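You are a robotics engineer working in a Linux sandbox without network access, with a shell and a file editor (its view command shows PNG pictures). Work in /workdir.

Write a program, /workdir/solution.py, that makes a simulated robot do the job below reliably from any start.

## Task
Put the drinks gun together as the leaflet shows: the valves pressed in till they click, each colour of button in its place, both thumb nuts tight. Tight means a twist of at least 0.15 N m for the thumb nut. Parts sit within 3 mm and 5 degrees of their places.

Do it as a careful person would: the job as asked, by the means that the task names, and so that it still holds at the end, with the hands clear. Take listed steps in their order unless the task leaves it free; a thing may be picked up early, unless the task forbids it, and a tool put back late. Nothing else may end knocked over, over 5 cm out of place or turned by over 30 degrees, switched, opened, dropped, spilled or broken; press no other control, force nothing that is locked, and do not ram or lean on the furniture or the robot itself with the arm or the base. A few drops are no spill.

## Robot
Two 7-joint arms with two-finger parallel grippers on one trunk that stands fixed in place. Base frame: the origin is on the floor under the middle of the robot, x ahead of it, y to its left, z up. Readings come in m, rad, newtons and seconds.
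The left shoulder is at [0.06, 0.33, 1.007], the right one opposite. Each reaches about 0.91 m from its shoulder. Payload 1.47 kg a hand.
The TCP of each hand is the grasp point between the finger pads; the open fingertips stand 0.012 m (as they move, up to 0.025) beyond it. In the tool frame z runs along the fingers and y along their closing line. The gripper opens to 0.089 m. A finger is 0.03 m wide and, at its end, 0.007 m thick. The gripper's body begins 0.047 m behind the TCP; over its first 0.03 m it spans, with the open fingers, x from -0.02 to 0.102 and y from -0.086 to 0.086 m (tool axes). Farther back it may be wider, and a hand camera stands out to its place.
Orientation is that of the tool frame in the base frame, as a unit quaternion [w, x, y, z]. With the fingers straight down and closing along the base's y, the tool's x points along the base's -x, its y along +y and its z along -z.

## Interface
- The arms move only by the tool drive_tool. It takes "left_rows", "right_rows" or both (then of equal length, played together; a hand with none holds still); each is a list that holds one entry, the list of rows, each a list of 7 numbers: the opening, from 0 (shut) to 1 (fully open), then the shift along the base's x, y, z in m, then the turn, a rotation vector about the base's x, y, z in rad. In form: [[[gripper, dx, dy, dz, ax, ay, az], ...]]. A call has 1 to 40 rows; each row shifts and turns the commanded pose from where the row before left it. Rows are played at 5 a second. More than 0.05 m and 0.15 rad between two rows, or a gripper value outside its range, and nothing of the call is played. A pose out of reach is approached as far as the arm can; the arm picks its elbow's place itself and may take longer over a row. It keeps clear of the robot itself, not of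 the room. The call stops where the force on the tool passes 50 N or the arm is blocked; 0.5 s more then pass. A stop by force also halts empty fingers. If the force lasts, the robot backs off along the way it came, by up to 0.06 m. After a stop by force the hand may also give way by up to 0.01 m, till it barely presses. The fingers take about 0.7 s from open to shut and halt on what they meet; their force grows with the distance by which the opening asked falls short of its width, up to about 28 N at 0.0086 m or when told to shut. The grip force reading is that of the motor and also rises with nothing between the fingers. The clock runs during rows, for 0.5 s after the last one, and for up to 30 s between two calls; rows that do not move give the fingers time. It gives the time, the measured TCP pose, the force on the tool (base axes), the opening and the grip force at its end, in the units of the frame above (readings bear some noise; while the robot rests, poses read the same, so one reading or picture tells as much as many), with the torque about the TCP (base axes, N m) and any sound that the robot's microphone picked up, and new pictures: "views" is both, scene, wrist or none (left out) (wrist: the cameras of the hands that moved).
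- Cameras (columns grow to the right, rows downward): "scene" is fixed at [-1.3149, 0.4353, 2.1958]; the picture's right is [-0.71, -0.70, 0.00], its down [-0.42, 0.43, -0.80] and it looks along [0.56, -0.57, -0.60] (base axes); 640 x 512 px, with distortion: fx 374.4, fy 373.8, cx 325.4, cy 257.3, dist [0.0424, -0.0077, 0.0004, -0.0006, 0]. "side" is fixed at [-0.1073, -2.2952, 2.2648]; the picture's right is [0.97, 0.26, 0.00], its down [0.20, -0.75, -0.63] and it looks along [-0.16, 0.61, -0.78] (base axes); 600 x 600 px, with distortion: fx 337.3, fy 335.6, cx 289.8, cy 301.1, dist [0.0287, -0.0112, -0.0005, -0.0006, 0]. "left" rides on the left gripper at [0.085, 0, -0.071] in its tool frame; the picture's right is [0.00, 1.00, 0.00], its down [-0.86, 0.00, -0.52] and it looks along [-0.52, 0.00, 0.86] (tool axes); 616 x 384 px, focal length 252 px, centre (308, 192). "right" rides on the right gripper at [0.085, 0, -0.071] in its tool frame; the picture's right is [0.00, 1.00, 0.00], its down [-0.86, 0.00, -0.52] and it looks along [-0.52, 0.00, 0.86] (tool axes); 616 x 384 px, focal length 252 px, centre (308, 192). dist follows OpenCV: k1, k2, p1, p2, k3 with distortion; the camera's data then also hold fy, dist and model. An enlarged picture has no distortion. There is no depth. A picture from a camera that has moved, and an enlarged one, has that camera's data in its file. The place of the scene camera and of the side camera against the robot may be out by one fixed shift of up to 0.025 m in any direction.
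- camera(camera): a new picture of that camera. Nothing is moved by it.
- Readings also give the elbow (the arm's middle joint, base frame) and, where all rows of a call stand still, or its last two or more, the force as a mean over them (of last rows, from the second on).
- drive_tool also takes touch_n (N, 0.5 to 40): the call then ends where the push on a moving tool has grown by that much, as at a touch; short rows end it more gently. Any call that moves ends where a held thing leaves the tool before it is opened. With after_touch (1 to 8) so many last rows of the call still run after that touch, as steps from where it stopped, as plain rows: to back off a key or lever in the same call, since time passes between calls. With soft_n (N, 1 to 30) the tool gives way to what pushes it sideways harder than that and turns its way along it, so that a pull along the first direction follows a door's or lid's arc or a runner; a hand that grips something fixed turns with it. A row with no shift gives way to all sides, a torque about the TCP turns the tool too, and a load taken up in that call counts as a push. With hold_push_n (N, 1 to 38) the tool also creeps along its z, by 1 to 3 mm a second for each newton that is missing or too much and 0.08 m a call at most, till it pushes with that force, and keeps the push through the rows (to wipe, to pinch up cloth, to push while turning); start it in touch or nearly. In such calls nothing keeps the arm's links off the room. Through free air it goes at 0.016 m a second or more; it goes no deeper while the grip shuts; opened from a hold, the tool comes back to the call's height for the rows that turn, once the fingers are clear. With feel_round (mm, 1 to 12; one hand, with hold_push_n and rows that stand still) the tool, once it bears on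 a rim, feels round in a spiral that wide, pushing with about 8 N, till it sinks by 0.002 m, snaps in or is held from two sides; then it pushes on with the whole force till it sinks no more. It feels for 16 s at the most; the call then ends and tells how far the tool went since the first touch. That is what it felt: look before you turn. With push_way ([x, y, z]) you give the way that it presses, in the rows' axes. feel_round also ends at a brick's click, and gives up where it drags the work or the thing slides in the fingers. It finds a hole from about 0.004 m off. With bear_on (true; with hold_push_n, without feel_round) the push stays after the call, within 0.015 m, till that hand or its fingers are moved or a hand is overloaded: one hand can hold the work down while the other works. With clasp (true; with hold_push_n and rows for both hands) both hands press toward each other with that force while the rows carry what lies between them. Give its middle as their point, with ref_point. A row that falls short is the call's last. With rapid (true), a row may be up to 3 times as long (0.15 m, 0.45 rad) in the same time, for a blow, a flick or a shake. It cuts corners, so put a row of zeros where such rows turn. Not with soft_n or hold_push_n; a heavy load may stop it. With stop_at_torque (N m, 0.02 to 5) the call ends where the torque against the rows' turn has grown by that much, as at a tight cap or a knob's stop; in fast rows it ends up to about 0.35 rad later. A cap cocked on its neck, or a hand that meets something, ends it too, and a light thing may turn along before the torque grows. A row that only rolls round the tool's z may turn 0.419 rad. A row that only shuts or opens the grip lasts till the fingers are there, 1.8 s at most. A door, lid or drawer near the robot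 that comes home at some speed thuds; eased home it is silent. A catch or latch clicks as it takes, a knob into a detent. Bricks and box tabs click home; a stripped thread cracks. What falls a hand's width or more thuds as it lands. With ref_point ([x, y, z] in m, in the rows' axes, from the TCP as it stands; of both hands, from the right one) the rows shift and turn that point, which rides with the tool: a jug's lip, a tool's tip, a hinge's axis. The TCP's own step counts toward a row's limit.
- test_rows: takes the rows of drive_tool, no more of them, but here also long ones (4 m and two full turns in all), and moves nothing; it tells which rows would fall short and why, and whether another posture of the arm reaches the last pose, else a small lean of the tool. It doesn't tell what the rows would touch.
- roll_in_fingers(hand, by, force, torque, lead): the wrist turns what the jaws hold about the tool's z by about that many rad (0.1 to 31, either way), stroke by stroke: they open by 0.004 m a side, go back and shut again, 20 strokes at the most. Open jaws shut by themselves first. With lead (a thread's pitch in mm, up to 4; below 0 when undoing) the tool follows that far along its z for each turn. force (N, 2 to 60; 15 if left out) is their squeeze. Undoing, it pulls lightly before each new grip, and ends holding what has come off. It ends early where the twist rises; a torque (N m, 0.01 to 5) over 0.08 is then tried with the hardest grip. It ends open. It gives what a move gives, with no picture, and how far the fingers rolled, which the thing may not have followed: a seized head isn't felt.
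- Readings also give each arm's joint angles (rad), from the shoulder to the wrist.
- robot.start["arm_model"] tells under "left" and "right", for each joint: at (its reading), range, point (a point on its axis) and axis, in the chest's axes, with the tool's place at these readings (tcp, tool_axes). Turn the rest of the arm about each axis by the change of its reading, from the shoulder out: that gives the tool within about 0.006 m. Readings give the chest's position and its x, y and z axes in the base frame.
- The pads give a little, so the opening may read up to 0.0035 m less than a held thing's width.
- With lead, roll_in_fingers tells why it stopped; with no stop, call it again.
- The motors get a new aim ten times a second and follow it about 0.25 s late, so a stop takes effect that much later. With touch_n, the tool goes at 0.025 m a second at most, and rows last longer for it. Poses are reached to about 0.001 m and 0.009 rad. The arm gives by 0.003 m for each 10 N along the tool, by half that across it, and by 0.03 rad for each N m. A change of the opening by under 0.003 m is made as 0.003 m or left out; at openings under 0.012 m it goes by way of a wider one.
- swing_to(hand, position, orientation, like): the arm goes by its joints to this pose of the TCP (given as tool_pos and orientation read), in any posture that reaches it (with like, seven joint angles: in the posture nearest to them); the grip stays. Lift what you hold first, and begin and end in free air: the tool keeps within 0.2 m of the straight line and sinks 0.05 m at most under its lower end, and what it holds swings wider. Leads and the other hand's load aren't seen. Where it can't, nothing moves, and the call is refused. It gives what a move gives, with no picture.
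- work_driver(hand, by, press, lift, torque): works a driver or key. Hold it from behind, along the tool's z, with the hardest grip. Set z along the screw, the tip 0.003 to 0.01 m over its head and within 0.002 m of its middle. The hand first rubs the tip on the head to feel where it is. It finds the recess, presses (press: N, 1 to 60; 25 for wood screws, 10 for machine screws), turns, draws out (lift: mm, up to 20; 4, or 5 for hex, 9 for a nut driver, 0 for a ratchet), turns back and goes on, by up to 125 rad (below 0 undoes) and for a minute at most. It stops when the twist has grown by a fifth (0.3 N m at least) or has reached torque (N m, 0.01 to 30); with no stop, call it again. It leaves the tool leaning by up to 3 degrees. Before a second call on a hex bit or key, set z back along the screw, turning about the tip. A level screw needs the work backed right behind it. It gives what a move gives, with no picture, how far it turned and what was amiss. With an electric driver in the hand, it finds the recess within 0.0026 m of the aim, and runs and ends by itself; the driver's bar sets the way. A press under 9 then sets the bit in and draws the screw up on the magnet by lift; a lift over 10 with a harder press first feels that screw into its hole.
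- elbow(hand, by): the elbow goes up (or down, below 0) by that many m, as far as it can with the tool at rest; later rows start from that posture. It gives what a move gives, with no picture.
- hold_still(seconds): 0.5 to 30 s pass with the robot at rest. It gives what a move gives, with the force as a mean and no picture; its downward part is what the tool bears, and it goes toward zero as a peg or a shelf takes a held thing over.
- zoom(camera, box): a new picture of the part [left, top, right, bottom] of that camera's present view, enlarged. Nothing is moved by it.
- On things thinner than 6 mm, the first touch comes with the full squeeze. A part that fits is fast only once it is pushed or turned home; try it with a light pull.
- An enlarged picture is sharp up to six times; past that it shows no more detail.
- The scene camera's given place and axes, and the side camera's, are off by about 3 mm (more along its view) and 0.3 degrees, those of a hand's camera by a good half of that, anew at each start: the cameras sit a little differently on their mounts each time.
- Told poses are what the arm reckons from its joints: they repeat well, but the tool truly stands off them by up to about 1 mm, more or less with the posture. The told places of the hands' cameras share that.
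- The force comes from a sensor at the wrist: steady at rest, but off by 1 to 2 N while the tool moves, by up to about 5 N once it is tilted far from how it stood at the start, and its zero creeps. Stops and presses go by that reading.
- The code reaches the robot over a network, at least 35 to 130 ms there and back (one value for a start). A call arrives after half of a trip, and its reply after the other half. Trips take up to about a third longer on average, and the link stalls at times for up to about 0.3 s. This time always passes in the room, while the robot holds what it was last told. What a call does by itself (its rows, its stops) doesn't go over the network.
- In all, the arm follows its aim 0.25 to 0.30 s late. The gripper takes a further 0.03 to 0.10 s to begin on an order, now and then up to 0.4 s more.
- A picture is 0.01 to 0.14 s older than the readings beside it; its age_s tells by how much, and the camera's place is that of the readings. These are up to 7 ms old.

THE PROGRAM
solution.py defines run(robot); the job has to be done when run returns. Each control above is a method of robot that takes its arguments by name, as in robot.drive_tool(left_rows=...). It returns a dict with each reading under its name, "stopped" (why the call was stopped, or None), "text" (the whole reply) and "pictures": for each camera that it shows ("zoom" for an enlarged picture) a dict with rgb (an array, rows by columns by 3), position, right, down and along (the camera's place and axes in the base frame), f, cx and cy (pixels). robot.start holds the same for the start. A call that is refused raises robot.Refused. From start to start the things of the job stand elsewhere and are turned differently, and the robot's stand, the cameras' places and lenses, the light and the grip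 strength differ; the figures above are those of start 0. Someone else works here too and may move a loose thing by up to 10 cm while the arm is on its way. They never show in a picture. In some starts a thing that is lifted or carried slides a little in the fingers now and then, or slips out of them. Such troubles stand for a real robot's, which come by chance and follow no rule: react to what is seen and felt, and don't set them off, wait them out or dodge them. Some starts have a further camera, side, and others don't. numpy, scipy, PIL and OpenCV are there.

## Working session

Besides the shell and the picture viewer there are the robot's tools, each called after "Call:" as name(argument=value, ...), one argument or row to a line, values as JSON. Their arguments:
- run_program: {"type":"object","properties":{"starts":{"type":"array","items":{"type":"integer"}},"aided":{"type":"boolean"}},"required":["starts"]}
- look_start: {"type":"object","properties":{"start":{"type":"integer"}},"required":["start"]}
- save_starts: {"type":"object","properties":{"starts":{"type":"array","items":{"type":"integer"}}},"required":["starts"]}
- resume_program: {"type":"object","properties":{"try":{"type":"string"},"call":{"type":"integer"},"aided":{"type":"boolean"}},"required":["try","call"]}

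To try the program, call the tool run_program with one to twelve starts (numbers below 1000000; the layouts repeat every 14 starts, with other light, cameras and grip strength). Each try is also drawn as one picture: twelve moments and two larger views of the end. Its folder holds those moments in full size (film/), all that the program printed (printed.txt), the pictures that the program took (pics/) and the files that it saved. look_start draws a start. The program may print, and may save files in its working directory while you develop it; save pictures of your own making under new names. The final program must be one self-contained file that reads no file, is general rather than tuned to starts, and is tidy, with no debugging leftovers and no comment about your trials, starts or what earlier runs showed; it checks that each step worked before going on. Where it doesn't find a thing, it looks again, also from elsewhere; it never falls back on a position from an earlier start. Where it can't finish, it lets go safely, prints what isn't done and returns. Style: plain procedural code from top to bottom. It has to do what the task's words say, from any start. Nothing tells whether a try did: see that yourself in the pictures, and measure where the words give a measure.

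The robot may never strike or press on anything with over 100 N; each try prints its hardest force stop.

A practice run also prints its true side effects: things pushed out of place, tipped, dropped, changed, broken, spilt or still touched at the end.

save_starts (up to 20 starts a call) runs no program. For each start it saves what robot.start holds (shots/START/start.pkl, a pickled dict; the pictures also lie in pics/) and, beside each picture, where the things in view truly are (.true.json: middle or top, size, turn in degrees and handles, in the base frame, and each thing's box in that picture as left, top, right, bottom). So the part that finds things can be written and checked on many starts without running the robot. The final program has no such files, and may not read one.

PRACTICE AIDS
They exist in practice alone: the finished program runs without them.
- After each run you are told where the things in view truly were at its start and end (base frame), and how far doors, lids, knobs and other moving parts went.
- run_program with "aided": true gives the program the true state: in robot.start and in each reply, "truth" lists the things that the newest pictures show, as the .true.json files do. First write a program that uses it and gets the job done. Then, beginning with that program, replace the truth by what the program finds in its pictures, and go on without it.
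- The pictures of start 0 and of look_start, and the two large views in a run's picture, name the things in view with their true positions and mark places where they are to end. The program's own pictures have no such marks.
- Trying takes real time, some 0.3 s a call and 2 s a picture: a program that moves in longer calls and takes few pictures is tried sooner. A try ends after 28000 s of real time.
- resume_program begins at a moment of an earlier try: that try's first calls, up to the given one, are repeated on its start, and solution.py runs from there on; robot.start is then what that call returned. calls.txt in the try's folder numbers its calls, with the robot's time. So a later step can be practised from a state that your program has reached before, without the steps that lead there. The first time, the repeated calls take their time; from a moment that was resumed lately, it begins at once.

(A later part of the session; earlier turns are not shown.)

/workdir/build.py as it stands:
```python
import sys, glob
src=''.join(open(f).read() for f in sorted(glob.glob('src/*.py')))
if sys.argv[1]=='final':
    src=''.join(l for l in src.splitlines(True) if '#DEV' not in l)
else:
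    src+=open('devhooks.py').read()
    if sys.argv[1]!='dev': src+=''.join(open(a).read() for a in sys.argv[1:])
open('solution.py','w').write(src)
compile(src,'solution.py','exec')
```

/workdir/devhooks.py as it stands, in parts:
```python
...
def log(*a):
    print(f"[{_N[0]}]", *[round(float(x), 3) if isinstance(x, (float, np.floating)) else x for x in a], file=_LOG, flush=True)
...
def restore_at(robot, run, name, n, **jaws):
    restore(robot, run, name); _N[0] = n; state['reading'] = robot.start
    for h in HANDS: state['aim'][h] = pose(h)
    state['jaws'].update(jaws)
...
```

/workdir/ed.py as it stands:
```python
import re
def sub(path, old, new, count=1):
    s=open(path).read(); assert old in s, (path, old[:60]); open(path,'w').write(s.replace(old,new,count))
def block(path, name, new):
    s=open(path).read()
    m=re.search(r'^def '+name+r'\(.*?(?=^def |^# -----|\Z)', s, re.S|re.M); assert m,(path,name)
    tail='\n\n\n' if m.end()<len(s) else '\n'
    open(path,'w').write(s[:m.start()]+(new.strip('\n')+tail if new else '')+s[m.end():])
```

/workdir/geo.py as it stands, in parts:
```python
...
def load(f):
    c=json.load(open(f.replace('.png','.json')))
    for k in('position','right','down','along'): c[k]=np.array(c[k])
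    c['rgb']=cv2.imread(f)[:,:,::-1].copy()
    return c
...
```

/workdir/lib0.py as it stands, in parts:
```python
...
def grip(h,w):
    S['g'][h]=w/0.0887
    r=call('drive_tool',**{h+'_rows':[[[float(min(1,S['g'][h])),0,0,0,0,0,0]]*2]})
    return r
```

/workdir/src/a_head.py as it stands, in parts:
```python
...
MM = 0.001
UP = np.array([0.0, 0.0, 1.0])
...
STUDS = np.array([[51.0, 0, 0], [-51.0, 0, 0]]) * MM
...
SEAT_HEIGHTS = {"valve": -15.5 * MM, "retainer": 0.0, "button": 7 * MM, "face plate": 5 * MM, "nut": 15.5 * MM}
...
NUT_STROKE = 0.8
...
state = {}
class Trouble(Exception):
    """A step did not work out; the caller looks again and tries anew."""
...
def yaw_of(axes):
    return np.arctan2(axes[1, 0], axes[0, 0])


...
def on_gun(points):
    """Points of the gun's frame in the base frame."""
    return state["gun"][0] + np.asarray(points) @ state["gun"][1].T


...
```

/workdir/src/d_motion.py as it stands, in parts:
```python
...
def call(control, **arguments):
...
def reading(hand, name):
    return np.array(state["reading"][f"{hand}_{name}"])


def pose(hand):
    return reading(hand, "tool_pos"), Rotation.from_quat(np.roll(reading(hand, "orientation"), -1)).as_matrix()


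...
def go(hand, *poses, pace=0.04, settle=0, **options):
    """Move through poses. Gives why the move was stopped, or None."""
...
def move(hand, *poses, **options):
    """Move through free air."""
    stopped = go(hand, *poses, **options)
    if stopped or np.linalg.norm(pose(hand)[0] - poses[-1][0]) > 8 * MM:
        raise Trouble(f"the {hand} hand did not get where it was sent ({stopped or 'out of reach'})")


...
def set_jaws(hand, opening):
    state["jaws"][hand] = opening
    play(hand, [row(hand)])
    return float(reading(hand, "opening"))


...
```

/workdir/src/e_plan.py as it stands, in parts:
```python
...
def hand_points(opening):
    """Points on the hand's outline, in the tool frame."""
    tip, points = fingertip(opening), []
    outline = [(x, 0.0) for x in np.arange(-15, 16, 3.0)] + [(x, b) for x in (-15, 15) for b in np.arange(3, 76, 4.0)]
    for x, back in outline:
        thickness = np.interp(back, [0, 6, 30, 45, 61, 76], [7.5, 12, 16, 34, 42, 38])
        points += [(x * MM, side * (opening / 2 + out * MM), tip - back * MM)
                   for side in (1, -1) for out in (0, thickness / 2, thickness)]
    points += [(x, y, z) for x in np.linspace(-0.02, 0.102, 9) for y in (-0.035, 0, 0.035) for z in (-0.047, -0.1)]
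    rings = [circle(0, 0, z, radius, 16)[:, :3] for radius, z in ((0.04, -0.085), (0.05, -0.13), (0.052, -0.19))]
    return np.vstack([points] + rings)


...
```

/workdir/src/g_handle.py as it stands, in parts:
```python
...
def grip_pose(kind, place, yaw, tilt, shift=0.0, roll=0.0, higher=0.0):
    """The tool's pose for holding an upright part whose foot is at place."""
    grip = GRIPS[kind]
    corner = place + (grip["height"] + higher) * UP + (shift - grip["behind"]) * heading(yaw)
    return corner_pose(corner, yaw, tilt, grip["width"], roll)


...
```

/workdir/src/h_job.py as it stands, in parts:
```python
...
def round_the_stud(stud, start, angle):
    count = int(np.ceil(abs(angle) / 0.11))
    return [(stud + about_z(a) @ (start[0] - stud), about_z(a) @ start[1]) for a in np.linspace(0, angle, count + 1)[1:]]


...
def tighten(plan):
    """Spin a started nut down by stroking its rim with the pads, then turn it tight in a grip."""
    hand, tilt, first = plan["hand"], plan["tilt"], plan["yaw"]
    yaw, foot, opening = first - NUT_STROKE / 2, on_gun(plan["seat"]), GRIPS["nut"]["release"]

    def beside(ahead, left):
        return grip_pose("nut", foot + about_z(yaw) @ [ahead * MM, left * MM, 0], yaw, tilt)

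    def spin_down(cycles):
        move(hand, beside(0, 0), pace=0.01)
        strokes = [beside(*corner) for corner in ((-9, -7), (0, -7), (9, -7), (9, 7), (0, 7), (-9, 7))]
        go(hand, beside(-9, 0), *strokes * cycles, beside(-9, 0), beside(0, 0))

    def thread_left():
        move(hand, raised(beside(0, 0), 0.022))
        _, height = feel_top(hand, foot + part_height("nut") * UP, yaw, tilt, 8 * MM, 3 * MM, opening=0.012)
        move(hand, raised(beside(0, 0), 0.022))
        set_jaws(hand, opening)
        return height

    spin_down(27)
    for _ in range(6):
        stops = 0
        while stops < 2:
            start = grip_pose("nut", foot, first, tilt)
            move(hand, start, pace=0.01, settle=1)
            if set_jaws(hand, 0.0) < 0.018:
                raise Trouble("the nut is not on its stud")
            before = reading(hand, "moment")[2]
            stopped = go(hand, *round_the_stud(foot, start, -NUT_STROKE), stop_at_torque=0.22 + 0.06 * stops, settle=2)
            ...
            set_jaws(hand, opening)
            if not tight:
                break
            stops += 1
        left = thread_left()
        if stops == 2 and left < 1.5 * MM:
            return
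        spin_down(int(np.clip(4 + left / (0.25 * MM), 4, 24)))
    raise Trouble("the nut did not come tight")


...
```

Call:
resume_program(
  try="023_start15",
  call=446,
  aided=true,
)

```text
start 15: the program ran to its end; ended at 685 s after 85 calls; force stops 1, the hardest at 50 N; side effects: gun nut is still touched; picture: runs/024_start15/film.png
truly, at the start (base frame, m): red button middle [0.705, -0.169, 0.738], turned -97.0 degrees; yellow button middle [0.527, -0.107, 0.738], turned -92.0 degrees; green button middle [0.517, -0.002, 0.738], turned -107.0 degrees; orange button middle [0.578, -0.195, 0.738], turned -115.0 degrees; white button middle [0.619, -0.088, 0.738], turned -60.0 degrees; blue button middle [0.564, -0.144, 0.738], turned -98.0 degrees; retainer plate middle [0.688, 0.116, 0.744], turned -80.0 degrees; face plate middle [0.734, -0.084, 0.747], turned -90.0 degrees; valve cartridge middle [0.542, 0.187, 0.749], turned -97.0 degrees; valve cartridge middle [0.537, 0.145, 0.749], turned -97.0 degrees; valve cartridge middle [0.532, 0.104, 0.749], turned -97.0 degrees; valve cartridge middle [0.583, 0.182, 0.749], turned -97.0 degrees; valve cartridge middle [0.579, 0.141, 0.749], turned -97.0 degrees; valve cartridge middle [0.574, 0.099, 0.749], turned -97.0 degrees; thumb nut middle [0.791, 0.103, 0.741], turned -96.0 degrees; thumb nut middle [0.78, -0.159, 0.741], turned -109.0 degrees
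truly, at the end (base frame, m): red button middle [0.78, 0.029, 0.82], turned -87.0 degrees; yellow button middle [0.779, 0.004, 0.821], turned -92.0 degrees; green button middle [0.754, 0.029, 0.82], turned -89.0 degrees; orange button middle [0.754, 0.004, 0.821], turned -100.0 degrees; white button middle [0.729, 0.029, 0.82], turned -90.0 degrees; blue button middle [0.729, 0.004, 0.821], turned -92.0 degrees; retainer plate middle [0.754, 0.015, 0.808], turned -90.0 degrees; face plate middle [0.754, 0.016, 0.815], turned -90.0 degrees; thumb nut middle [0.805, 0.017, 0.831], turned -120.0 degrees; thumb nut middle [0.78, -0.159, 0.741], turned -109.0 degrees; drinks gun middle [0.682, 0.014, 0.786], turned -90.0 degrees; plate rest middle [0.735, -0.085, 0.736], turned -90.0 degrees; leaflet middle [0.992, 0.032, 0.863], turned -102.0 degrees; plate rest middle [0.688, 0.116, 0.736], turned -80.0 degrees; valve rack middle [0.558, 0.143, 0.737], turned -97.0 degrees; label feeder middle [0.731, 0.355, 0.767], turned -90.0 degrees
0.386 M +0.20 F [ 0.9 -2.6 -0.1] w 22.9 [-116.0]
-0.04 aim -0.438 is -0.428 M +0.17 F [ 0. -2.  0.] w 22.9 [-118.0]
-0.04 aim -0.478 is -0.473 M +0.08 F [-1.7 -1.8 -0.1] w 22.9 [-118.0]
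-0.04 aim -0.518 is -0.504 M +0.15 F [ 0.2 -1.9  0. ] w 22.9 [-118.0]
-0.04 aim -0.558 is -0.554 M +0.11 F [ 0.1 -1.8 -0.3] w 22.9 [-118.0]
-0.04 aim -0.598 is -0.592 M +0.14 F [ 0.4 -1.8  0. ] w 22.9 [-118.0]
-0.04 aim -0.638 is -0.636 M +0.02 F [ 0.1 -0.7 -0.4] w 22.9 [-118.0]
-0.04 aim -0.678 is -0.673 M +0.06 F [-0.7 -1.9 -0.3] w 22.6 [-118.0]
-0.04 aim -0.718 is -0.712 M +0.11 F [ 0. -2.  0.] w 22.6 [-118.0]
-0.04 aim -0.758 is -0.746 M +0.10 F [ 0.2 -2.2 -0.1] w 21.8 [-119.0]
-0.04 aim -0.798 is -0.787 M +0.10 F [-0.4 -1.2 -0.2] w 22.6 [-119.0]
-0.04 aim -0.838 is -0.826 M +0.19 F [-0.4 -2.4 -0.1] w 22.6 [-119.0]
-0.04 aim -0.878 is -0.865 M +0.16 F [-0.9 -1.9 -0.1] w 22.6 [-120.0]
-0.04 aim -0.918 is -0.905 M +0.16 F [-0.7 -2.2 -0.1] w 22.6 [-121.0]
-0.04 aim -0.958 is -0.945 M +0.18 F [-0.2 -2.3  0.2] w 22.9 [-122.0]
-0.04 aim -0.998 is -0.984 M +0.26 F [ 2.3 -3.3  0. ] w 22.9 [-123.0]
-0.04 aim -1.038 is -1.027 M +0.15 F [ 0.4 -2.3 -0.1] w 22.9 [-123.0]
-0.04 aim -1.078 is -1.064 M +0.11 F [ 2.8 -3.  -0.1] w 22.9 [-123.0]
-0.04 aim -1.118 is -1.105 M +0.05 F [ 0.4 -2.4 -0.4] w 22.9 [-123.0]
-0.04 aim -1.158 is -1.148 M +0.12 F [-1.  -2.2  0.1] w 22.9 [-124.0]
-0.04 aim -1.198 is -1.193 M +0.08 F [-0.2 -3.4 -0.1] w 22.9 [-124.0]
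['left_tool_pos', 'left_orientation', 'left_contact_force', 'left_mean force', 'left_moment', 'left_opening', 'left_gripper_force', 'left_joint angles', 'left_elbow', "left joints allow a turn about the tool's z of"]
+0.02 aim -1.178 is -1.182 M -0.25 F [ 2.5 -3.6 -0.1] w 22.9 [-123.0]
+0.02 aim -1.158 is -1.161 M -0.27 F [ 3.2 -3.7 -0.3] w 22.9 [-123.0]
+0.02 aim -1.138 is -1.147 M -0.21 F [ 3.  -3.7 -0.4] w 22.9 [-123.0]
+0.02 aim -1.118 is -1.126 M -0.27 F [ 3.2 -3.5 -0.4] w 22.9 [-122.0]
+0.02 aim -1.098 is -1.101 M -0.22 F [ 2.2 -3.3 -0.2] w 22.9 [-122.0]
+0.02 aim -1.078 is -1.081 M -0.28 F [ 1.5 -2.3 -0.2] w 22.9 [-122.0]
+0.02 aim -1.058 is -1.059 M -0.27 F [ 1.9 -2.6 -0.5] w 22.9 [-121.0]
+0.02 aim -1.038 is -1.040 M -0.23 F [ 1.1 -2.4  0. ] w 22.9 [-121.0]
+0.02 aim -1.018 is -1.020 M -0.19 F [ 4.1 -3.7  0. ] w 22.9 [-121.0]
+0.02 aim -0.998 is -1.003 M -0.24 F [ 1.8 -3.   0. ] w 22.9 [-120.0]
+0.02 aim -0.978 is -0.984 M -0.22 F [ 4.7 -3.5 -0.3] w 22.9 [-120.0]
+0.02 aim -0.958 is -0.961 M -0.24 F [ 3.5 -3.  -0.2] w 22.9 [-120.0]
```

```bash
cd /workdir && cat runs/024_start15/printed.txt | cut -c1-140; head -12 runs/024_start15/log.txt | cut -c1-330; python3 - <<'EOF'
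import pickle,glob
f=sorted(glob.glob('shots/*/start.pkl'))[0]
d=pickle.load(open(f,'rb'))
print(d.keys())
EOF
ls shots | head -30; cat shots/0/pics/*side*.true.json 2>/dev/null | head -60
```

```text
start -0.03 [('thumb nut', [0.806, 0.015, 0.83], -94.0), ('thumb nut', [0.78, -0.159, 0.741], -109.0)]
-0.04 aim -0.038 is -0.032 M +0.05 F [ 0.9 -1.1  0. ] w 22.9 [-96.0]
-0.04 aim -0.078 is -0.076 M +0.02 F [ 1.1 -0.8  0.2] w 22.9 [-99.0]
-0.04 aim -0.118 is -0.109 M +0.09 F [ 0.6 -0.7  0. ] w 22.9 [-101.0]
-0.04 aim -0.158 is -0.154 M +0.07 F [ 0.7 -0.9 -0.2] w 22.9 [-103.0]
-0.04 aim -0.198 is -0.193 M +0.07 F [ 0.9 -1.1  0.2] w 22.9 [-105.0]
-0.04 aim -0.238 is -0.231 M +0.12 F [ 0.9 -0.6  0.1] w 22.9 [-107.0]
-0.04 aim -0.278 is -0.274 M +0.09 F [ 0.7 -1.1 -0.2] w 22.9 [-110.0]
-0.04 aim -0.318 is -0.312 M +0.14 F [ 0.9 -2.3  0. ] w 22.9 [-112.0]
-0.04 aim -0.358 is -0.353 M +0.13 F [ 0.4 -1.6 -0.1] w 22.9 [-114.0]
-0.04 aim -0.398 is -0.386 M +0.20 F [ 0.9 -2.6 -0.1] w 22.9 [-116.0]
-0.04 aim -0.438 is -0.428 M +0.17 F [ 0. -2.  0.] w 22.9 [-118.0]
-0.04 aim -0.478 is -0.473 M +0.08 F [-1.7 -1.8 -0.1] w 22.9 [-118.0]
-0.04 aim -0.518 is -0.504 M +0.15 F [ 0.2 -1.9  0. ] w 22.9 [-118.0]
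-0.04 aim -0.558 is -0.554 M +0.11 F [ 0.1 -1.8 -0.3] w 22.9 [-118.0]
-0.04 aim -0.598 is -0.592 M +0.14 F [ 0.4 -1.8  0. ] w 22.9 [-118.0]
-0.04 aim -0.638 is -0.636 M +0.02 F [ 0.1 -0.7 -0.4] w 22.9 [-118.0]
-0.04 aim -0.678 is -0.673 M +0.06 F [-0.7 -1.9 -0.3] w 22.6 [-118.0]
-0.04 aim -0.718 is -0.712 M +0.11 F [ 0. -2.  0.] w 22.6 [-118.0]
-0.04 aim -0.758 is -0.746 M +0.10 F [ 0.2 -2.2 -0.1] w 21.8 [-119.0]
-0.04 aim -0.798 is -0.787 M +0.10 F [-0.4 -1.2 -0.2] w 22.6 [-119.0]
-0.04 aim -0.838 is -0.826 M +0.19 F [-0.4 -2.4 -0.1] w 22.6 [-119.0]
-0.04 aim -0.878 is -0.865 M +0.16 F [-0.9 -1.9 -0.1] w 22.6 [-120.0]
-0.04 aim -0.918 is -0.905 M +0.16 F [-0.7 -2.2 -0.1] w 22.6 [-121.0]
-0.04 aim -0.958 is -0.945 M +0.18 F [-0.2 -2.3  0.2] w 22.9 [-122.0]
-0.04 aim -0.998 is -0.984 M +0.26 F [ 2.3 -3.3  0. ] w 22.9 [-123.0]
-0.04 aim -1.038 is -1.027 M +0.15 F [ 0.4 -2.3 -0.1] w 22.9 [-123.0]
-0.04 aim -1.078 is -1.064 M +0.11 F [ 2.8 -3.  -0.1] w 22.9 [-123.0]
-0.04 aim -1.118 is -1.105 M +0.05 F [ 0.4 -2.4 -0.4] w 22.9 [-123.0]
-0.04 aim -1.158 is -1.148 M +0.12 F [-1.  -2.2  0.1] w 22.9 [-124.0]
-0.04 aim -1.198 is -1.193 M +0.08 F [-0.2 -3.4 -0.1] w 22.9 [-124.0]
['left_tool_pos', 'left_orientation', 'left_contact_force', 'left_mean force', 'left_moment', 'left_opening', 'left_gripper_force', 'left_jo
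+0.02 aim -1.178 is -1.182 M -0.25 F [ 2.5 -3.6 -0.1] w 22.9 [-123.0]
+0.02 aim -1.158 is -1.161 M -0.27 F [ 3.2 -3.7 -0.3] w 22.9 [-123.0]
+0.02 aim -1.138 is -1.147 M -0.21 F [ 3.  -3.7 -0.4] w 22.9 [-123.0]
+0.02 aim -1.118 is -1.126 M -0.27 F [ 3.2 -3.5 -0.4] w 22.9 [-122.0]
+0.02 aim -1.098 is -1.101 M -0.22 F [ 2.2 -3.3 -0.2] w 22.9 [-122.0]
+0.02 aim -1.078 is -1.081 M -0.28 F [ 1.5 -2.3 -0.2] w 22.9 [-122.0]
+0.02 aim -1.058 is -1.059 M -0.27 F [ 1.9 -2.6 -0.5] w 22.9 [-121.0]
+0.02 aim -1.038 is -1.040 M -0.23 F [ 1.1 -2.4  0. ] w 22.9 [-121.0]
+0.02 aim -1.018 is -1.020 M -0.19 F [ 4.1 -3.7  0. ] w 22.9 [-121.0]
+0.02 aim -0.998 is -1.003 M -0.24 F [ 1.8 -3.   0. ] w 22.9 [-120.0]
+0.02 aim -0.978 is -0.984 M -0.22 F [ 4.7 -3.5 -0.3] w 22.9 [-120.0]
+0.02 aim -0.958 is -0.961 M -0.24 F [ 3.5 -3.  -0.2] w 22.9 [-120.0]
[447]   drive l 4  t 618.7 [802.8  15.  859.8] F [1.02, -0.92, 0.01] M [0.04, 0.11, 0.02] w 22.9 27.6 j [-2.13 -1.36  1.93  1.05  1.19  0.72  0.01] 
[448]   drive l 4  t 620.3 [802.8  15.1 859.7] F [1.02, -0.89, 0.11] M [0.0, 0.12, -0.01] w 22.9 27.6 j [-2.13 -1.34  1.96  1.07  1.22  0.7  -0.06] 
[449]   drive l 4  t 621.9 [802.8  15.2 859.7] F [0.7, -0.72, 0.11] M [-0.02, 0.03, 0.06] w 22.9 27.7 j [-2.13 -1.33  1.98  1.08  1.23  0.7  -0.12] 
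[450]   drive l 4  t 623.5 [802.9  15.3 859.7] F [0.77, -0.92, -0.19] M [-0.02, 0.05, 0.04] w 22.9 28.0 j [-2.14 -1.31  2.    1.09  1.26  0.69 -0.2 ] 
[451]   drive l 4  t 625.0 [802.9  15.4 859.7] F [0.9, -0.99, 0.3] M [-0.02, 0.05, 0.04] w 22.9 28.2 j [-2.14 -1.3   2.02  1.1   1.28  0.68 -0.26] 
[452]   drive l 4  t 626.6 [802.9  15.4 859.7] F [1.09, -0.73, 0.04] M [-0.02, 0.09, 0.09] w 22.9 28.0 j [-2.15 -1.29  2.04  1.1   1.29  0.68 -0.33] 
[453]   drive l 4  t 628.2 [802.9  15.5 859.6] F [0.67, -1.15, -0.14] M [0.0, 0.05, 0.06] w 22.9 27.8 j [-2.17 -1.26  2.09  1.11  1.28  0.66 -0.39] 
[454]   drive l 4  t 629.8 [802.9  16.  859.8] F [0.82, -2.27, 0.1] M [-0.05, 0.01, 0.11] w 22.9 28.1 j [-2.18 -1.24  2.11  1.11  1.3   0.65 -0.46] 
[455]   drive l 4  t 631.4 [802.9  16.1 859.7] F [0.5, -1.64, 0.01] M [0.02, 0.01, 0.1] w 22.9 27.9 j [-2.19 -1.23  2.13  1.12  1.32  0.66 -0.52] 
[456]   drive l 4  t 633.0 [802.9  16.4 859.8] F [0.9, -2.59, -0.09] M [-0.06, 0.04, 0.17] w 22.9 28.3 j [-2.2  -1.22  2.15  1.12  1.33  0.66 -0.58] 
[457]   drive l 4  t 634.6 [802.9  16.2 859.7] F [0.19, -1.95, 0.09] M [-0.01, 0.05, 0.14] w 22.9 28.2 j [-2.22 -1.21  2.17  1.11  1.35  0.67 -0.64] 
[458]   drive l 4  t 636.2 [803.6  16.4 859.6] F [-1.01, -2.18, -0.05] M [-0.1, 0.17, 0.05] w 22.9 28.4 j [-2.24 -1.2   2.18  1.1   1.36  0.69 -0.7 ] 
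dict_keys(['stopped', 'text', 'clock', 'left_tool_pos', 'left_orientation', 'left_contact_force', 'left_moment', 'left_opening', 'left_gripper_force', 'left_joint angles', 'left_elbow', 'right_tool_pos', 'right_orientation', 'right_contact_force', 'right_moment', 'right_opening', 'right_gripper_force', 'right_joint angles', 'right_elbow', 'chest position', 'chest axes', 'pictures', 'arm_model'])
0
1
10
11
12
13
2
3
4
5
6
7
8
9
{"time_s": 0.0, "things": [{"name": "red button", "centre": [0.535, -0.042, 0.738], "size": [0.019, 0.018, 0.017], "yaw": -108.0, "tilt": 0, "foot_top_z": [0.73, 0.747]}, {"name": "yellow button", "centre": [0.514, -0.13, 0.738], "size": [0.019, 0.018, 0.017], "yaw": -64.0, "tilt": 0, "foot_top_z": [0.73, 0.747]}, {"name": "green button", "centre": [0.626, -0.137, 0.738], "size": [0.019, 0.018, 0.017], "yaw": -82.0, "tilt": 0, "foot_top_z": [0.73, 0.747]}, {"name": "orange button", "centre": [0.672, -0.19, 0.738], "size": [0.019, 0.018, 0.017], "yaw": -81.0, "tilt": 0, "foot_top_z": [0.73, 0.747]}, {"name": "white button", "centre": [0.63, -0.049, 0.738], "size": [0.019, 0.018, 0.017], "yaw": -108.0, "tilt": 0, "foot_top_z": [0.73, 0.747]}, {"name": "blue button", "centre": [0.564, -0.119, 0.738], "size": [0.019, 0.018, 0.017], "yaw": -62.0, "tilt": 0, "foot_top_z": [0.73, 0.747]}, {"name": "retainer plate", "centre": [0.774, 0.139, 0.744], "size": [0.054, 0.124, 0.005], "yaw": -87.0, "tilt": 0, "foot_top_z": [0.742, 0.747], "box": [481, 206, 501, 211]}, {"name": "face plate", "centre": [0.744, -0.095, 0.747], "size": [0.054, 0.124, 0.01], "yaw": -112.0, "tilt": 0, "foot_top_z": [0.742, 0.752], "box": [479, 222, 500, 234]}, {"name": "valve cartridge", "centre": [0.568, 0.19, 0.749], "size": [0.014, 0.014, 0.031], "yaw": -107.0, "tilt": 0, "foot_top_z":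 [0.734, 0.765]}, {"name": "valve cartridge", "centre": [0.556, 0.15, 0.749], "size": [0.014, 0.014, 0.031], "yaw": -107.0, "tilt": 0, "foot_top_z": [0.734, 0.765]}, {"name": "valve cartridge", "centre": [0.544, 0.11, 0.749], "size": [0.014, 0.014, 0.031], "yaw": -107.0, "tilt": 0, "foot_top_z": [0.734, 0.765]}, {"name": "valve cartridge", "centre": [0.609, 0.178, 0.749], "size": [0.014, 0.014, 0.031], "yaw": -107.0, "tilt": 0, "foot_top_z": [0.734, 0.765]}, {"name": "valve cartridge", "centre": [0.597, 0.138, 0.749], "size": [0.014, 0.014, 0.031], "yaw": -107.0, "tilt": 0, "foot_top_z": [0.734, 0.765]}, {"name": "valve cartridge", "centre": [0.584, 0.098, 0.749], "size": [0.014, 0.014, 0.031], "yaw": -107.0, "tilt": 0, "foot_top_z": [0.734, 0.765]}, {"name": "thumb nut", "centre": [0.68, 0.097, 0.741], "size": [0.023, 0.023, 0.022], "yaw": -66.0, "tilt": 0, "foot_top_z": [0.73, 0.752]}, {"name": "thumb nut", "centre": [0.716, -0.183, 0.741], "size": [0.023, 0.023, 0.022], "yaw": -116.0, "tilt": 0, "foot_top_z": [0.73, 0.752]}]}
```

```bash
cd /workdir && for s in 15 16 17 18 19 27; do echo == $s; ./L runs/023_start$s | grep -E "stroke |top True" | awk '/stroke/{f=1} f' | sed -E 's/stopped in row ([0-9]+).*measured one/STOP\1/' | cut -c1-90 | tr '\n' ';'; echo; ./L runs/023_start$s | grep -E "drive . 1 .* w 22\.[0-9] " | tail -1 | cut -c1-160; done
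```

```text
== 15
[435] stroke None -0.03 -0.801;[440] top True [0.48 0.14 0.95];[447] stroke STOP4 -0.1 -0.346;[451] stroke STOP3 -0.13 -0.218;[457] top True [-0.62 0.34 -0.05];[495] stroke STOP3 -0.01 -0.208;[499] stroke STOP5 -0.17 -0.388;[504] top True [-0.27 0.24 0.15];
[498] drive r 1 t 713.6 [700.8 11.1 859.7] F [0.88, 1.02, -0.69] M [-0.15, 0.1, 0.03] w 22.9 28.1 
== 16
[449] stroke STOP3 -0.09 -0.212;[453] stroke STOP3 -0.09 -0.194;[458] top True [ 0.14 -0.72 0.05];[492] stroke STOP4 -0.14 -0.325;[496] stroke STOP6 -0.12 -0.513;[501] top True [ 0.28 -0.46 -0.29];
[495] drive r 1 t 699.4 [800.8 10. 859.1] F [-0.26, -0.44, -0.46] M [0.09, 0.0, 0.03] w 22.8 28.1 
== 17
[450] stroke STOP5 -0.11 -0.265;[454] stroke STOP5 -0.07 -0.313;[459] top True [0.01 0.26 0.35];[498] stroke None -0.03 -0.799;[504] top True [0.11 0.48 1.45];[512] stroke STOP4 -0.15 -0.31;[516] stroke STOP3 0.03 -0.13;[521] top True [ 0.31 -0.32 0.15];
[515] drive l 1 t 702.0 [801. 14.2 860.8] F [0.88, 0.64, -1.28] M [-0.06, -0.04, -0.05] w 22.9 27.9 
== 18
[544] stroke STOP7 -0.2 -0.555;[548] stroke STOP3 -0.14 -0.15;[554] top True [-0.49 0.01 0.85];[592] stroke None -0.02 -0.801;[598] top True [0.68 0.01 2.45];[606] stroke STOP3 -0.06 -0.244;[610] stroke STOP3 -0.15 -0.244;[615] top True [-0.02 -0.29 0.85];
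[609] drive l 1 t 880.5 [800.3 12.7 859.5] F [0.0, -0.2, -0.46] M [0.05, -0.05, 0.04] w 22.9 28.2 
== 19
[445] stroke None 0.09 -0.801;[451] top True [-0.25 -0.22 1.55];[459] stroke None 0.09 -0.802;[465] top True [ 0.05 -0.02 0.15];[472] stroke STOP4 -0.01 -0.327;[476] stroke STOP6 -0.09 -0.465;[481] top True [-0.05 -0.52 -0.05];[770] stroke STOP3 -0.05 -0.202;[774] stroke STOP4 -0.16 -0.184;[780] top True [-0.3 0.24 0.05];
[773] drive r 1 t 1006.2 [700.2 11.7 860.7] F [1.79, -1.56, 0.54] M [-0.04, 0.04, 0.06] w 22.7 28.0 
== 27
[467] stroke None -0.09 -0.799;[472] top True [ 0.34 -0.71 0.35];[479] stroke STOP2 -0.25 -0.016;[483] stroke STOP3 -0.31 -0.061;[489] top True [ 0.34 -0.31 0.15];[523] stroke None -0.11 -0.793;[528] top True [ 0.63 -0.76 0.55];[535] stroke None -0.01 -0.791;[540] top True [ 0.13 -0.16 -0.25];[547] stroke STOP4 -0.14 -0.257;[551] stroke STOP6 -0.01 -0.505;[556] top True [-0.37 0.94 -0.45];
[550] drive l 1 t 767.7 [484.2 505. 860.4] F [-0.36, 0.54, -0.19] M [-0.02, -0.03, -0.06] w 22.8 28.0 
```

```bash
cd /workdir && cat show.py | head -30; python3 show.py runs/023_start15 2 1.0 410 417 && echo ok
```

```text
from dev import *
import sys
run=sys.argv[1] if sys.argv[1].startswith('runs') else lastrun('' if sys.argv[1]=='-' else sys.argv[1])
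ns=[int(a) for a in sys.argv[4:]] or allpics(run)
print(run,ns)
mont([bgr(getpic(run,n)) for n in ns],'pics/m.png',int(sys.argv[2]),False,float(sys.argv[3]))
runs/023_start15 [410, 417]
ok
```

View /workdir/pics/m.png

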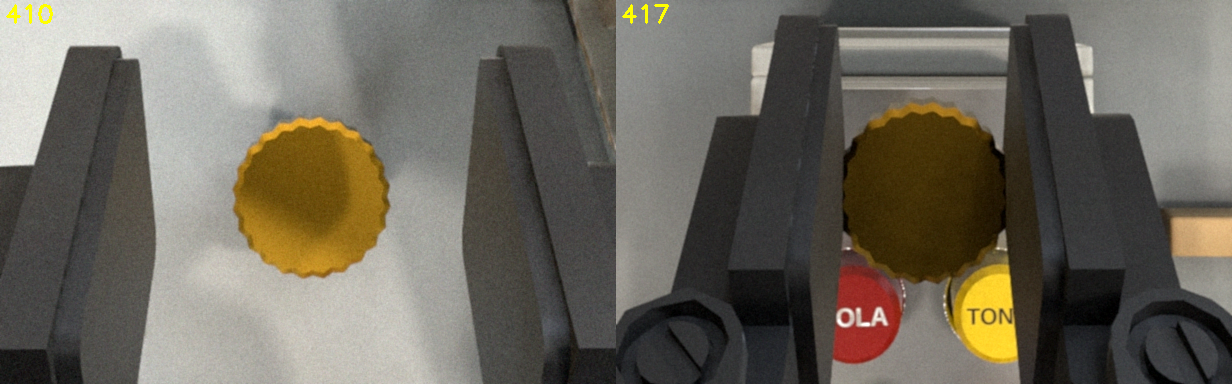

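```bash
cd /workdir && cat > x12.py <<'EOF'
def nut_yaw(robot):
    r = robot.camera(camera='left')
    return [t['yaw'] for t in r['truth'] if 'nut' in t['name'] and t['centre'][2] > 0.8]
def moments(n=6):
    out = []
    for i in range(n):
        call('hold_still', seconds=0.5); out.append(reading('left', 'moment')[2])
    return np.array(out)
def run(robot):
    restore_at(robot, '023_start15', 'b14', 446, left=0.0)
    hand = 'left'
    foot = on_gun(STUDS[0] + SEAT_HEIGHTS['nut'] * UP)
    start = state['aim'][hand]
    z = moments(); print('zero', z, z.mean(), nut_yaw(robot)); m0 = z.mean()
    for k in range(4):
        go(hand, *round_the_stud(foot, start, -0.8), settle=2)
        a = reading(hand, 'moment')[2] - m0
        print('stroke', k, round(a, 2), moments() - m0, reading(hand, 'contact_force'), nut_yaw(robot))
        end = state['aim'][hand]
        set_jaws(hand, 0.029)
        print('  open', (moments(3) - m0), nut_yaw(robot))
        move(hand, *round_the_stud(foot, end, 0.8), settle=1)
        set_jaws(hand, 0.0)
        print('  shut', (moments(3) - m0), nut_yaw(robot))
    go(hand, *round_the_stud(foot, start, -0.5), settle=2)
    print('half', moments() - m0, nut_yaw(robot))
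    for i in range(12):
        go(hand, *round_the_stud(foot, state['aim'][hand], 0.04), settle=2)
        print('back', round(reading(hand, 'moment')[2] - m0, 2), moments(2) - m0, nut_yaw(robot))
EOF
python3 build.py x12.py
```

```text
(no output)
```

Call:
resume_program(
  try="023_start15",
  call=446,
  aided=true,
)

```text
start 15: the program ran to its end; ended at 763 s after 139 calls; force stops 0; side effects: gun nut is still touched; picture: runs/025_start15/film.png
truly, at the start (base frame, m): red button middle [0.705, -0.169, 0.738], turned -97.0 degrees; yellow button middle [0.527, -0.107, 0.738], turned -92.0 degrees; green button middle [0.517, -0.002, 0.738], turned -107.0 degrees; orange button middle [0.578, -0.195, 0.738], turned -115.0 degrees; white button middle [0.619, -0.088, 0.738], turned -60.0 degrees; blue button middle [0.564, -0.144, 0.738], turned -98.0 degrees; retainer plate middle [0.688, 0.116, 0.744], turned -80.0 degrees; face plate middle [0.734, -0.084, 0.747], turned -90.0 degrees; valve cartridge middle [0.542, 0.187, 0.749], turned -97.0 degrees; valve cartridge middle [0.537, 0.145, 0.749], turned -97.0 degrees; valve cartridge middle [0.532, 0.104, 0.749], turned -97.0 degrees; valve cartridge middle [0.583, 0.182, 0.749], turned -97.0 degrees; valve cartridge middle [0.579, 0.141, 0.749], turned -97.0 degrees; valve cartridge middle [0.574, 0.099, 0.749], turned -97.0 degrees; thumb nut middle [0.791, 0.103, 0.741], turned -96.0 degrees; thumb nut middle [0.78, -0.159, 0.741], turned -109.0 degrees
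truly, at the end (base frame, m): red button middle [0.78, 0.027, 0.819], turned -88.0 degrees; yellow button middle [0.779, 0.002, 0.819], turned -92.0 degrees; green button middle [0.754, 0.027, 0.819], turned -89.0 degrees; orange button middle [0.754, 0.002, 0.819], turned -100.0 degrees; white button middle [0.729, 0.027, 0.819], turned -90.0 degrees; blue button middle [0.729, 0.002, 0.819], turned -93.0 degrees; retainer plate middle [0.754, 0.014, 0.806], turned -90.0 degrees; face plate middle [0.754, 0.014, 0.814], turned -90.0 degrees; thumb nut middle [0.806, 0.014, 0.83], turned -111.0 degrees; thumb nut middle [0.78, -0.159, 0.741], turned -109.0 degrees; drinks gun middle [0.682, 0.014, 0.785], turned -90.0 degrees; plate rest middle [0.735, -0.085, 0.736], turned -90.0 degrees; leaflet middle [0.992, 0.032, 0.863], turned -102.0 degrees; plate rest middle [0.688, 0.116, 0.736], turned -80.0 degrees; valve rack middle [0.558, 0.143, 0.737], turned -97.0 degrees; label feeder middle [0.731, 0.355, 0.767], turned -90.0 degrees
zero [-0.02 -0.01 -0.01 -0.02 -0.02  0.01] -0.011666666666666667 [-94.0]
stroke 0 0.16 [ 0.09  0.08  0.    0.02  0.   -0.01] [-0.2 -1.5  0. ] [-119.0]
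  open [-0.08 -0.07 -0.08] [-119.0]
  shut [-0.02 -0.03 -0.01] [-119.0]
stroke 1 0.04 [ 0.02 -0.1  -0.02 -0.06 -0.1  -0.05] [ 4.9 -2.7 -0.1] [-123.0]
  open [-0.09 -0.09 -0.09] [-122.0]
  shut [-0.06 -0.06 -0.1 ] [-123.0]
stroke 2 0.03 [ 0.05 -0.11  0.   -0.01 -0.06 -0.22] [ 2.5 -1.6 -0.4] [-123.0]
  open [-0.09 -0.09 -0.09] [-123.0]
  shut [ 0.    0.   -0.02] [-123.0]
stroke 3 -0.01 [ 0.   -0.04 -0.04 -0.05 -0.06 -0.08] [ 0.3 -2.3 -0.1] [-123.0]
  open [-0.09 -0.09 -0.09] [-123.0]
  shut [-0.04 -0.02 -0.03] [-123.0]
half [0.17 0.13 0.09 0.06 0.05 0.04] [-124.0]
back -0.19 [-0.15 -0.13] [-124.0]
back -0.17 [-0.13 -0.14] [-124.0]
back -0.14 [-0.12 -0.11] [-123.0]
back -0.21 [-0.11 -0.12] [-123.0]
back -0.21 [-0.16 -0.13] [-123.0]
back -0.26 [-0.12 -0.1 ] [-122.0]
back -0.24 [-0.15 -0.11] [-122.0]
back -0.22 [-0.14 -0.11] [-120.0]
back -0.26 [-0.15 -0.13] [-118.0]
back -0.21 [-0.11 -0.08] [-116.0]
back -0.12 [-0.1 -0.1] [-113.0]
back -0.16 [-0.13 -0.11] [-111.0]
```

```bash
cd /workdir && python3 - <<'EOF'
from ed import *
s=open('src/h_job.py').read()
a=s.index("    spin_down(27)\n"); b=s.index('    raise Trouble("the nut did not come tight")')
new='''    def twist(least):
        start = grip_pose("nut", foot, first, tilt)
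        move(hand, start, pace=0.01, settle=1)
        if set_jaws(hand, 0.0) < 0.018:
            raise Trouble("the nut is not on its stud")
        stroke = round_the_stud(foot, start, -NUT_STROKE)
        resisted = "torque" in (go(hand, *stroke, stop_at_torque=least) or "")
        log("stroke", least, resisted, yaw_of(pose(hand)[1]) - first)  #DEV
        if resisted:
            go(hand, stroke[-1])
        set_jaws(hand, opening)
        return resisted

    spin_down(27)
    for least in (0.22, 0.22, 0.22, 0.2, 0.2, 0.18, 0.16):
        tight = twist(least) and twist(least) and twist(least)
        left = thread_left()
        if tight and left < 1.5 * MM:
            return
        spin_down(int(np.clip(4 + left / (0.25 * MM), 4, 24)))
'''
s=s[:a]+new+s[b:]
s=s.replace('''    """Spin a started nut down by stroking its rim with the pads, then turn it tight in a grip."""''','''    """Spin a started nut down by stroking its rim with the pads, then turn it tight in a grip.

    It is tight once three strokes in a row meet the twist asked. Each is then played to its end
    with the pads slipping, because a hand that was stopped swings back a little.
    """''')
open('src/h_job.py','w').write(s)
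sub('src/e_plan.py','''outline = [(x, 0.0) for x in np.arange(-15, 16, 3.0)] + [(x, b) for x in (-15, 15) for b in np.arange(3, 76, 4.0)]
    for x, back in outline:
        thickness = np.interp(back, [0, 6, 30, 45, 61, 76], [7.5, 12, 16, 34, 42, 38])''','''outline = [(x, 0.0) for x in np.arange(-15, 16, 3.0)]
    outline += [(way * (15 + 2 * (back > 40)), back) for way in (-1, 1) for back in np.arange(3, 88, 4.0)]
    for x, back in outline:
        thickness = np.interp(back, [0, 6, 30, 45, 55, 76, 90], [7.5, 12, 16, 34, 45, 45, 35])''')
EOF
cat t9.py; python3 build.py dev; time python3 t9.py 0 1 2 3 4 5 6 7 8 9 10 11 12 13 2>&1 | tail -60 | cut -c1-220
```

```text
from dev import *
import time,sys
p=getpic('runs/020_start14',12,True)
for s in map(int,sys.argv[1:]):
    T=truth_of(s); gy=np.radians(45) if s==13 else 0
    steps = [("valve", [bore]) for bore in BORES] + [("retainer", [np.zeros(3)])]+[(f"{colour} button", [bore]) for colour, bore in zip(LEAFLET_COLOURS, BORES)]+[("face plate", [np.zeros(3)]), ("nut", STUDS), ("nut", STUDS)]
    state.update(fixtures={},loose=[],held=None,built=[],mishaps=[],wanted=[n for n,_ in steps],working='left',gun=(np.array([0.5238,0.5445,0.8035]) if s==13 else np.array([0.755,0.015,0.8035]),about_z(gy)))
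    for t in T:
        kind=[k for k in GRIPS if k in t['name']][0]
        note_laid_out({'kind':kind,'name':t['name'] if kind=='button' else kind,'pose':(np.array([*t['centre'][:2],t['foot_top_z'][0]]),about_z(np.radians(t['yaw']+90)) if kind not in('valve','nut') else E3)})
    out=[]; t0=time.time()
    for name,places in steps:
        part=loose_part(name); kind=part['kind']
        seats=[pl+SEAT_HEIGHTS[kind]*UP for pl in places]; seats=[seat for seat in seats if not any(np.allclose(seat, s) for k, s in state["built"] if k == kind)]
        plans=sorted((pl for h in HANDS for pl in plans_for(part,seats,h)),key=lambda p:p['cost'])
        if not plans: out.append(name+' NONE'); state['built'].append((kind,seats[0])); state['loose']=[p for p in state['loose'] if p is not part]; continue
        pl=plans[0]
        out.append(f"{pl['hand'][0]}{pl['cost']:.0f}/{pl['pick_cost']:.0f}"+('' if pl['straight'] or kind!='button' else '*')+(f"{np.array(pl['style'])}g{room(hand_points(GRIPS[kind]['take']),pl['pick'],solid(obstacles(part)))*1000:.0f}" if kind in PLATES else ''))
        state['working']=pl['hand']; state['loose']=[p for p in state['loose'] if p is not part]; state['built'].append((kind,pl['seat']))
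    print(s,*out,int(time.time()-t0))
0 l0/0 l0/0 l0/0 l0/0 l0/0 l0/0 l1/0[0.65 0.   0.   0.  ]g10 l1/0 l0/0 l0/0 l3/0 l9/1* l4/0 l6/0[0.55 0.   0.16 0.  ]g5 l0/0 l1/0 7
1 l0/0 l0/0 l0/0 l0/0 l0/0 l0/0 l3/0[ 0.65  0.   -0.08  0.  ]g5 l0/0 l0/0 l1/0 l4/0 l1/1 l3/0 l8/3[0.65 0.   0.16 0.  ]g2 l0/0 r4/0 7
2 l0/0 l0/0 l0/0 l0/0 l0/0 l0/0 l4/0[ 0.75  0.   -0.08  0.  ]g5 l0/0 l0/0 l8/1* l3/0 l0/0 l3/0 r5/0[0.65 0.   0.   0.  ]g11 r0/0 r1/0 7
3 l0/0 l0/0 l0/0 l0/0 l0/0 l0/0 l3/0[ 0.65  0.   -0.08  0.  ]g6 l2/1 l0/0 l0/0 l4/0 l4/2 l4/0 l6/3[0.65 0.   0.08 0.  ]g3 l1/0 l0/0 6
4 l0/0 l0/0 l0/0 l0/0 l0/0 l0/0 l2/0[0.65 0.   0.   0.  ]g4 l0/0 l1/0 l0/0 l3/0 l5/2 l3/0 r5/0[0.65 0.   0.   0.  ]g11 r1/0 l4/0 7
5 l0/0 l0/0 l0/0 l0/0 l0/0 l0/0 l1/0[0.65 0.   0.   0.  ]g9 l0/0 l2/1 l0/0 l4/0 l0/0 blue button NONE l2/0[0.75 0.   0.   0.  ]g11 l0/0 l1/0 8
6 l0/0 l0/0 l0/0 l0/0 l0/0 l0/0 l4/0[ 0.65  0.   -0.08  0.  ]g4 l0/0 l0/0 l1/0 l4/0 l0/0 l3/0 l5/1[0.75 0.   0.08 0.  ]g5 l0/0 l2/1 8
7 l1/1 l0/0 l0/0 l1/1 l0/0 l0/0 l1/0[0.65 0.   0.   0.  ]g7 l0/0 l0/0 l2/1 r13/7 r0/0 l7/0 l2/1[0.55 0.   0.   0.  ]g4 l0/0 l0/0 7
8 l0/0 l0/0 l0/0 l0/0 l0/0 l0/0 l12/4[ 0.55  0.   -0.24  0.  ]g1 l0/0 l1/0 l0/0 l3/0 l3/1 l3/0 r5/0[0.65 0.   0.   0.  ]g6 r0/0 r1/0 6
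9 l0/0 l0/0 l0/0 l0/0 l0/0 l0/0 l1/0[0.65 0.   0.   0.  ]g10 l0/0 l1/0 l0/0 l3/0 l5/1 l5/2 l2/1[0.75 0.   0.   0.  ]g5 l0/0 l0/0 6
10 l0/0 l0/0 l0/0 l0/0 l0/0 l0/0 l6/0[ 0.65  0.   -0.16  0.  ]g4 l0/0 l0/0 l2/1 l4/0 l1/0 l3/0 l10/2[0.75 0.   0.24 0.  ]g2 l1/1 l1/0 6
11 l0/0 l0/0 l0/0 l0/0 l0/0 l0/0 l9/1[ 0.45  0.   -0.16  0.  ]g3 l0/0 l0/0 l1/0 l4/0 l3/1 l4/0 r5/0[0.65 0.   0.   0.  ]g11 r1/0 r1/0 6
12 l0/0 l0/0 l0/0 l0/0 l0/0 l0/0 l4/1[ 0.65  0.   -0.08  0.  ]g4 l0/0 l1/1 l0/0 l4/0 l2/1 r14/4 r1/0[0.65 0.   0.   0.  ]g11 r1/0 l4/0 6
13 l1/1 l1/1 l1/1 l1/1 l1/1 l1/1 l7/1[ 0.55  0.   -0.16  0.  ]g3 l1/1 l0/0 l4/3 l4/0 l1/1 l3/0 l1/0[0.65 0.   0.   0.  ]g11 l2/1 l0/0 5
real	1m39.808s
user	1m17.485s
sys	0m20.190s
```

```bash
cd /workdir && for s in 16 17 19 27 18; do echo == $s; ./L runs/023_start$s | grep -E "TROUBLE|REGRIP|locate|swing" | cut -c1-190; done
```

```text
== 16
[1] swing l 0 t 3.3 [ 359.4 380.3 1036.5] F [0.1, 0.2, -0.4] M [-0.06, -0.02, -0.03] w 88.7 0.1 
[2] swing r 0 t 6.5 [ 359.7 -379.6 1036.4] F [0.8, 0.4, -0.1] M [-0.05, 0.11, -0.03] w 88.7 0.0 
[390] swing l 0 t 495.0 [ 359.8 379.7 1036.8] F [-0.1, -0.1, 0.2] M [-0.03, -0.01, 0.0] w 88.7 0.0 
[508] swing r 0 t 717.3 [ 359.7 -379.5 1036.1] F [0.6, -0.1, -0.8] M [-0.01, 0.05, -0.02] w 88.7 0.1 
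== 17
[1] swing l 0 t 3.4 [ 359.8 379.7 1036.5] F [0.3, -0.3, -0.4] M [0.04, 0.01, 0.01] w 88.7 0.1 
[2] swing r 0 t 6.5 [ 360.3 -379.2 1036.8] F [-0.4, -0.3, 0.1] M [0.04, -0.04, 0.02] w 88.7 0.1 
[219] swing r 0 t 272.5 [ 359.7 -379.9 1036.3] F [-0.6, -0.3, 0.1] M [0.04, -0.07, 0.02] w 88.7 0.1 
[369] TROUBLE face plate the fingers met something on their way to it
[372] swing l 0 t 453.0 [ 359.6 379.8 1036.9] F [0.9, 0.7, -0.7] M [-0.12, 0.07, -0.06] w 88.7 0.1 
[396] locate face plate [774.21 -94.83 744.93] [771.85 -94.84 746.86] [-0.01 0.01 1. ] 0.748
[466] swing r 0 t 599.4 [ 359.9 -379.2 1036.7] F [-0.5, -0.4, -0.3] M [0.06, -0.09, 0.03] w 88.7 0.0 
[528] swing l 0 t 717.6 [ 360.2 379.7 1036.8] F [0.9, 0.7, -1.2] M [-0.12, 0.03, -0.05] w 88.7 0.0 
== 19
[1] swing l 0 t 3.5 [ 360. 379.8 1036.6] F [0.4, 0.2, -0.2] M [-0.04, 0.04, -0.03] w 88.8 0.0 
[2] swing r 0 t 6.7 [ 359.5 -379.7 1037.4] F [0.7, -0.4, -0.6] M [0.04, 0.03, 0.02] w 88.8 0.0 
[348] REGRIP blue button right 1.65 yaw 5.027 tilt 0.0 0.0 axis [ 0. 0. -1.] 2 0.016 0.029
[368] locate blue button [621.06 -81.43 738.93] [622.26 -80.62 737.74] [ 0. -0.01 1. ] 0.74
[370] swing r 0 t 454.1 [ 360. -379.2 1036.4] F [0.2, 0.0, 0.0] M [0.01, 0.02, 0.02] w 88.8 0.0 
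[496] TROUBLE nut the part slipped out of the fingers
[500] swing l 0 t 661.4 [ 359.9 379.6 1037. ] F [0.1, 0.7, 0.7] M [-0.1, 0.07, -0.06] w 88.8 0.0 
[524] locate nut [688.17 -64.32 736.08] [693.93 -64.72 740.63] [-0.93 0.09 0.37] 0.574
[526] REGRIP nut right 3.767 yaw 6.397 tilt 1.2 0.015 axis [ 0.01 -0. -1. ] 2 0.023 0.036
[546] locate nut [644.62 -85.18 743.6 ] [642.77 -86.02 741.03] [ 0.07 -0.09 0.99] 0.624
[553] TROUBLE nut it is no longer where it was seen
[578] locate nut [ 574.25 -158.35 736.08] [ 573.52 -157.45 740.78] [-0.96 0.29 0.02] 0.57
[580] REGRIP nut right 1.323 yaw 5.985 tilt 1.2 -0.346 axis [-0.34 -0. -0.94] 2 0.023 0.036
[600] locate nut [ 544.47 -160.49 740.8 ] [ 543.49 -159.54 741.01] [ 0.01 -0.02 1. ] 0.647
[613] TROUBLE nut the part slipped out of the fingers
[639] locate nut [558.14 -60.72 736.08] [557.93 -61.26 739.11] [-0.01 -0. -1. ] 0.668
[641] REGRIP nut right 14.954 yaw -0.174 tilt -0.35 1.2 axis [0.34 0. 0.94] 2 0.014 0.027
[661] locate nut [594.77 -83.84 741.8 ] [593.18 -81.23 740.7 ] [ 0.9 0.43 -0.05] 0.517
[662] REGRIP nut right 12.0 yaw 0.444 tilt 0.0 0.046 axis [1. 0. 0.05] 2 0.023 0.036
[682] locate nut [594.78 -84. 742.71] [593.5 -83.29 739.77] [0.91 0.41 0. ] 0.536
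[683] REGRIP nut right 5.437 yaw 6.492 tilt -0.2 1.2 axis [ 0.98 0. -0.2 ] 2 0.023 0.036
[694] TROUBLE nut the right hand did not get where it was sent (out of reach)
[733] locate nut [623.44 -85.46 736.08] [618.81 -86.26 739.45] [ 0.01 -0. 1. ] 0.693
[787] swing r 0 t 1022.9 [ 359.6 -379.8 1036.4] F [0.4, -0.2, 0.3] M [0.03, 0.04, 0.02] w 88.8 0.1 
== 27
[1] swing l 0 t 3.9 [ 360.3 379.8 1037.1] F [-0.5, 0.3, -0.5] M [-0.04, -0.09, -0.01] w 88.8 0.1 
[2] swing r 0 t 6.9 [ 360.2 -379.7 1036.9] F [1.2, -1.0, 0.1] M [0.13, 0.16, 0.07] w 88.8 0.0 
[377] swing l 0 t 469.9 [478.8 500.9 954.2] F [-0.1, -0.2, -0.2] M [0.04, -0.03, 0.0] w 88.8 0.1 
[410] TROUBLE nut the part slipped out of the fingers
[436] locate nut [328.7 664.1 736.68] [331.63 660.79 740.25] [-0. -0.01 1. ] 0.645
[563] swing l 0 t 787.0 [ 359.5 379.2 1036.8] F [1.0, 1.4, 0.0] M [-0.2, 0.12, -0.11] w 88.8 0.0 
== 18
[1] swing l 0 t 3.2 [ 359.9 379.1 1036.3] F [0.0, -0.1, -0.4] M [0.02, -0.02, 0.01] w 88.7 0.1 
[2] swing r 0 t 6.4 [ 360.1 -380. 1037.1] F [0.2, 0.7, 0.7] M [-0.09, 0.09, -0.03] w 88.7 0.1 
[337] TROUBLE white button the fingers met something on their way to it
[362] locate white button [697.29 36. 814.03] [697.93 18.75 808.49] [ 0.98 -0.02 0.18] 0.342
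[368] locate white button [801.56 37.89 814.03] [795.6 34.23 811.8 ] [-0. -1. -0.03] 0.29
[374] locate white button [697.36 -6.42 814.03] [697.2 -4.07 809.67] [ 0.99 -0.04 0.11] 0.365
[380] locate white button [743.01 28.6 740.42] [755.55 16.21 737.72] [ 0.75 -0.48 0.45] 0.138
[386] locate white button [800.05 -2.1 814.03] [810.9 -5.12 797.53] [-0.96 -0.01 -0.29] 0.271
[392] locate white button [757.13 13.36 740.42] [766.62 5.65 732.76] [ 0.82 -0.48 -0.31] 0.129
[398] locate white button [645.03 9.92 740.42] [625.02 20.2 740.92] [0.73 0.52 0.43] 0.216
[404] locate white button [672.21 19.5 740.42] [673.84 25.97 749.34] [ 0.02 -0.84 0.54] 0.206
[418] swing l 0 t 551.1 [ 360.2 379. 1036.4] F [0.3, 0.0, -0.2] M [-0.01, 0.02, 0.0] w 88.3 0.1 
[431] locate white button [596.6 -13.94 740.42] [598.35 -13.02 730.71] [ 0.99 -0.02 0.16] 0.267
[437] locate white button [626.3 -52.19 735.38] [624.33 -57.76 737.96] [0. 0.01 1. ] 0.646
[462] swing r 0 t 604.9 [ 359.9 -380. 1037.1] F [0.4, 0.3, 0.7] M [-0.03, 0.06, 0.0] w 88.7 0.1 
[486] swing l 0 t 635.9 [ 359.8 379.8 1036.8] F [0.3, 0.3, -0.1] M [-0.04, 0.01, -0.01] w 88.7 0.2 
[561] swing r 0 t 770.5 [ 359.8 -379.6 1036.7] F [0.3, 0.1, 0.8] M [0.0, 0.07, 0.02] w 88.7 0.0 
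[622] swing l 0 t 897.2 [ 360. 379.4 1036.7] F [0.2, -0.2, -0.2] M [0.03, -0.02, 0.01] w 88.7 0.0 
```

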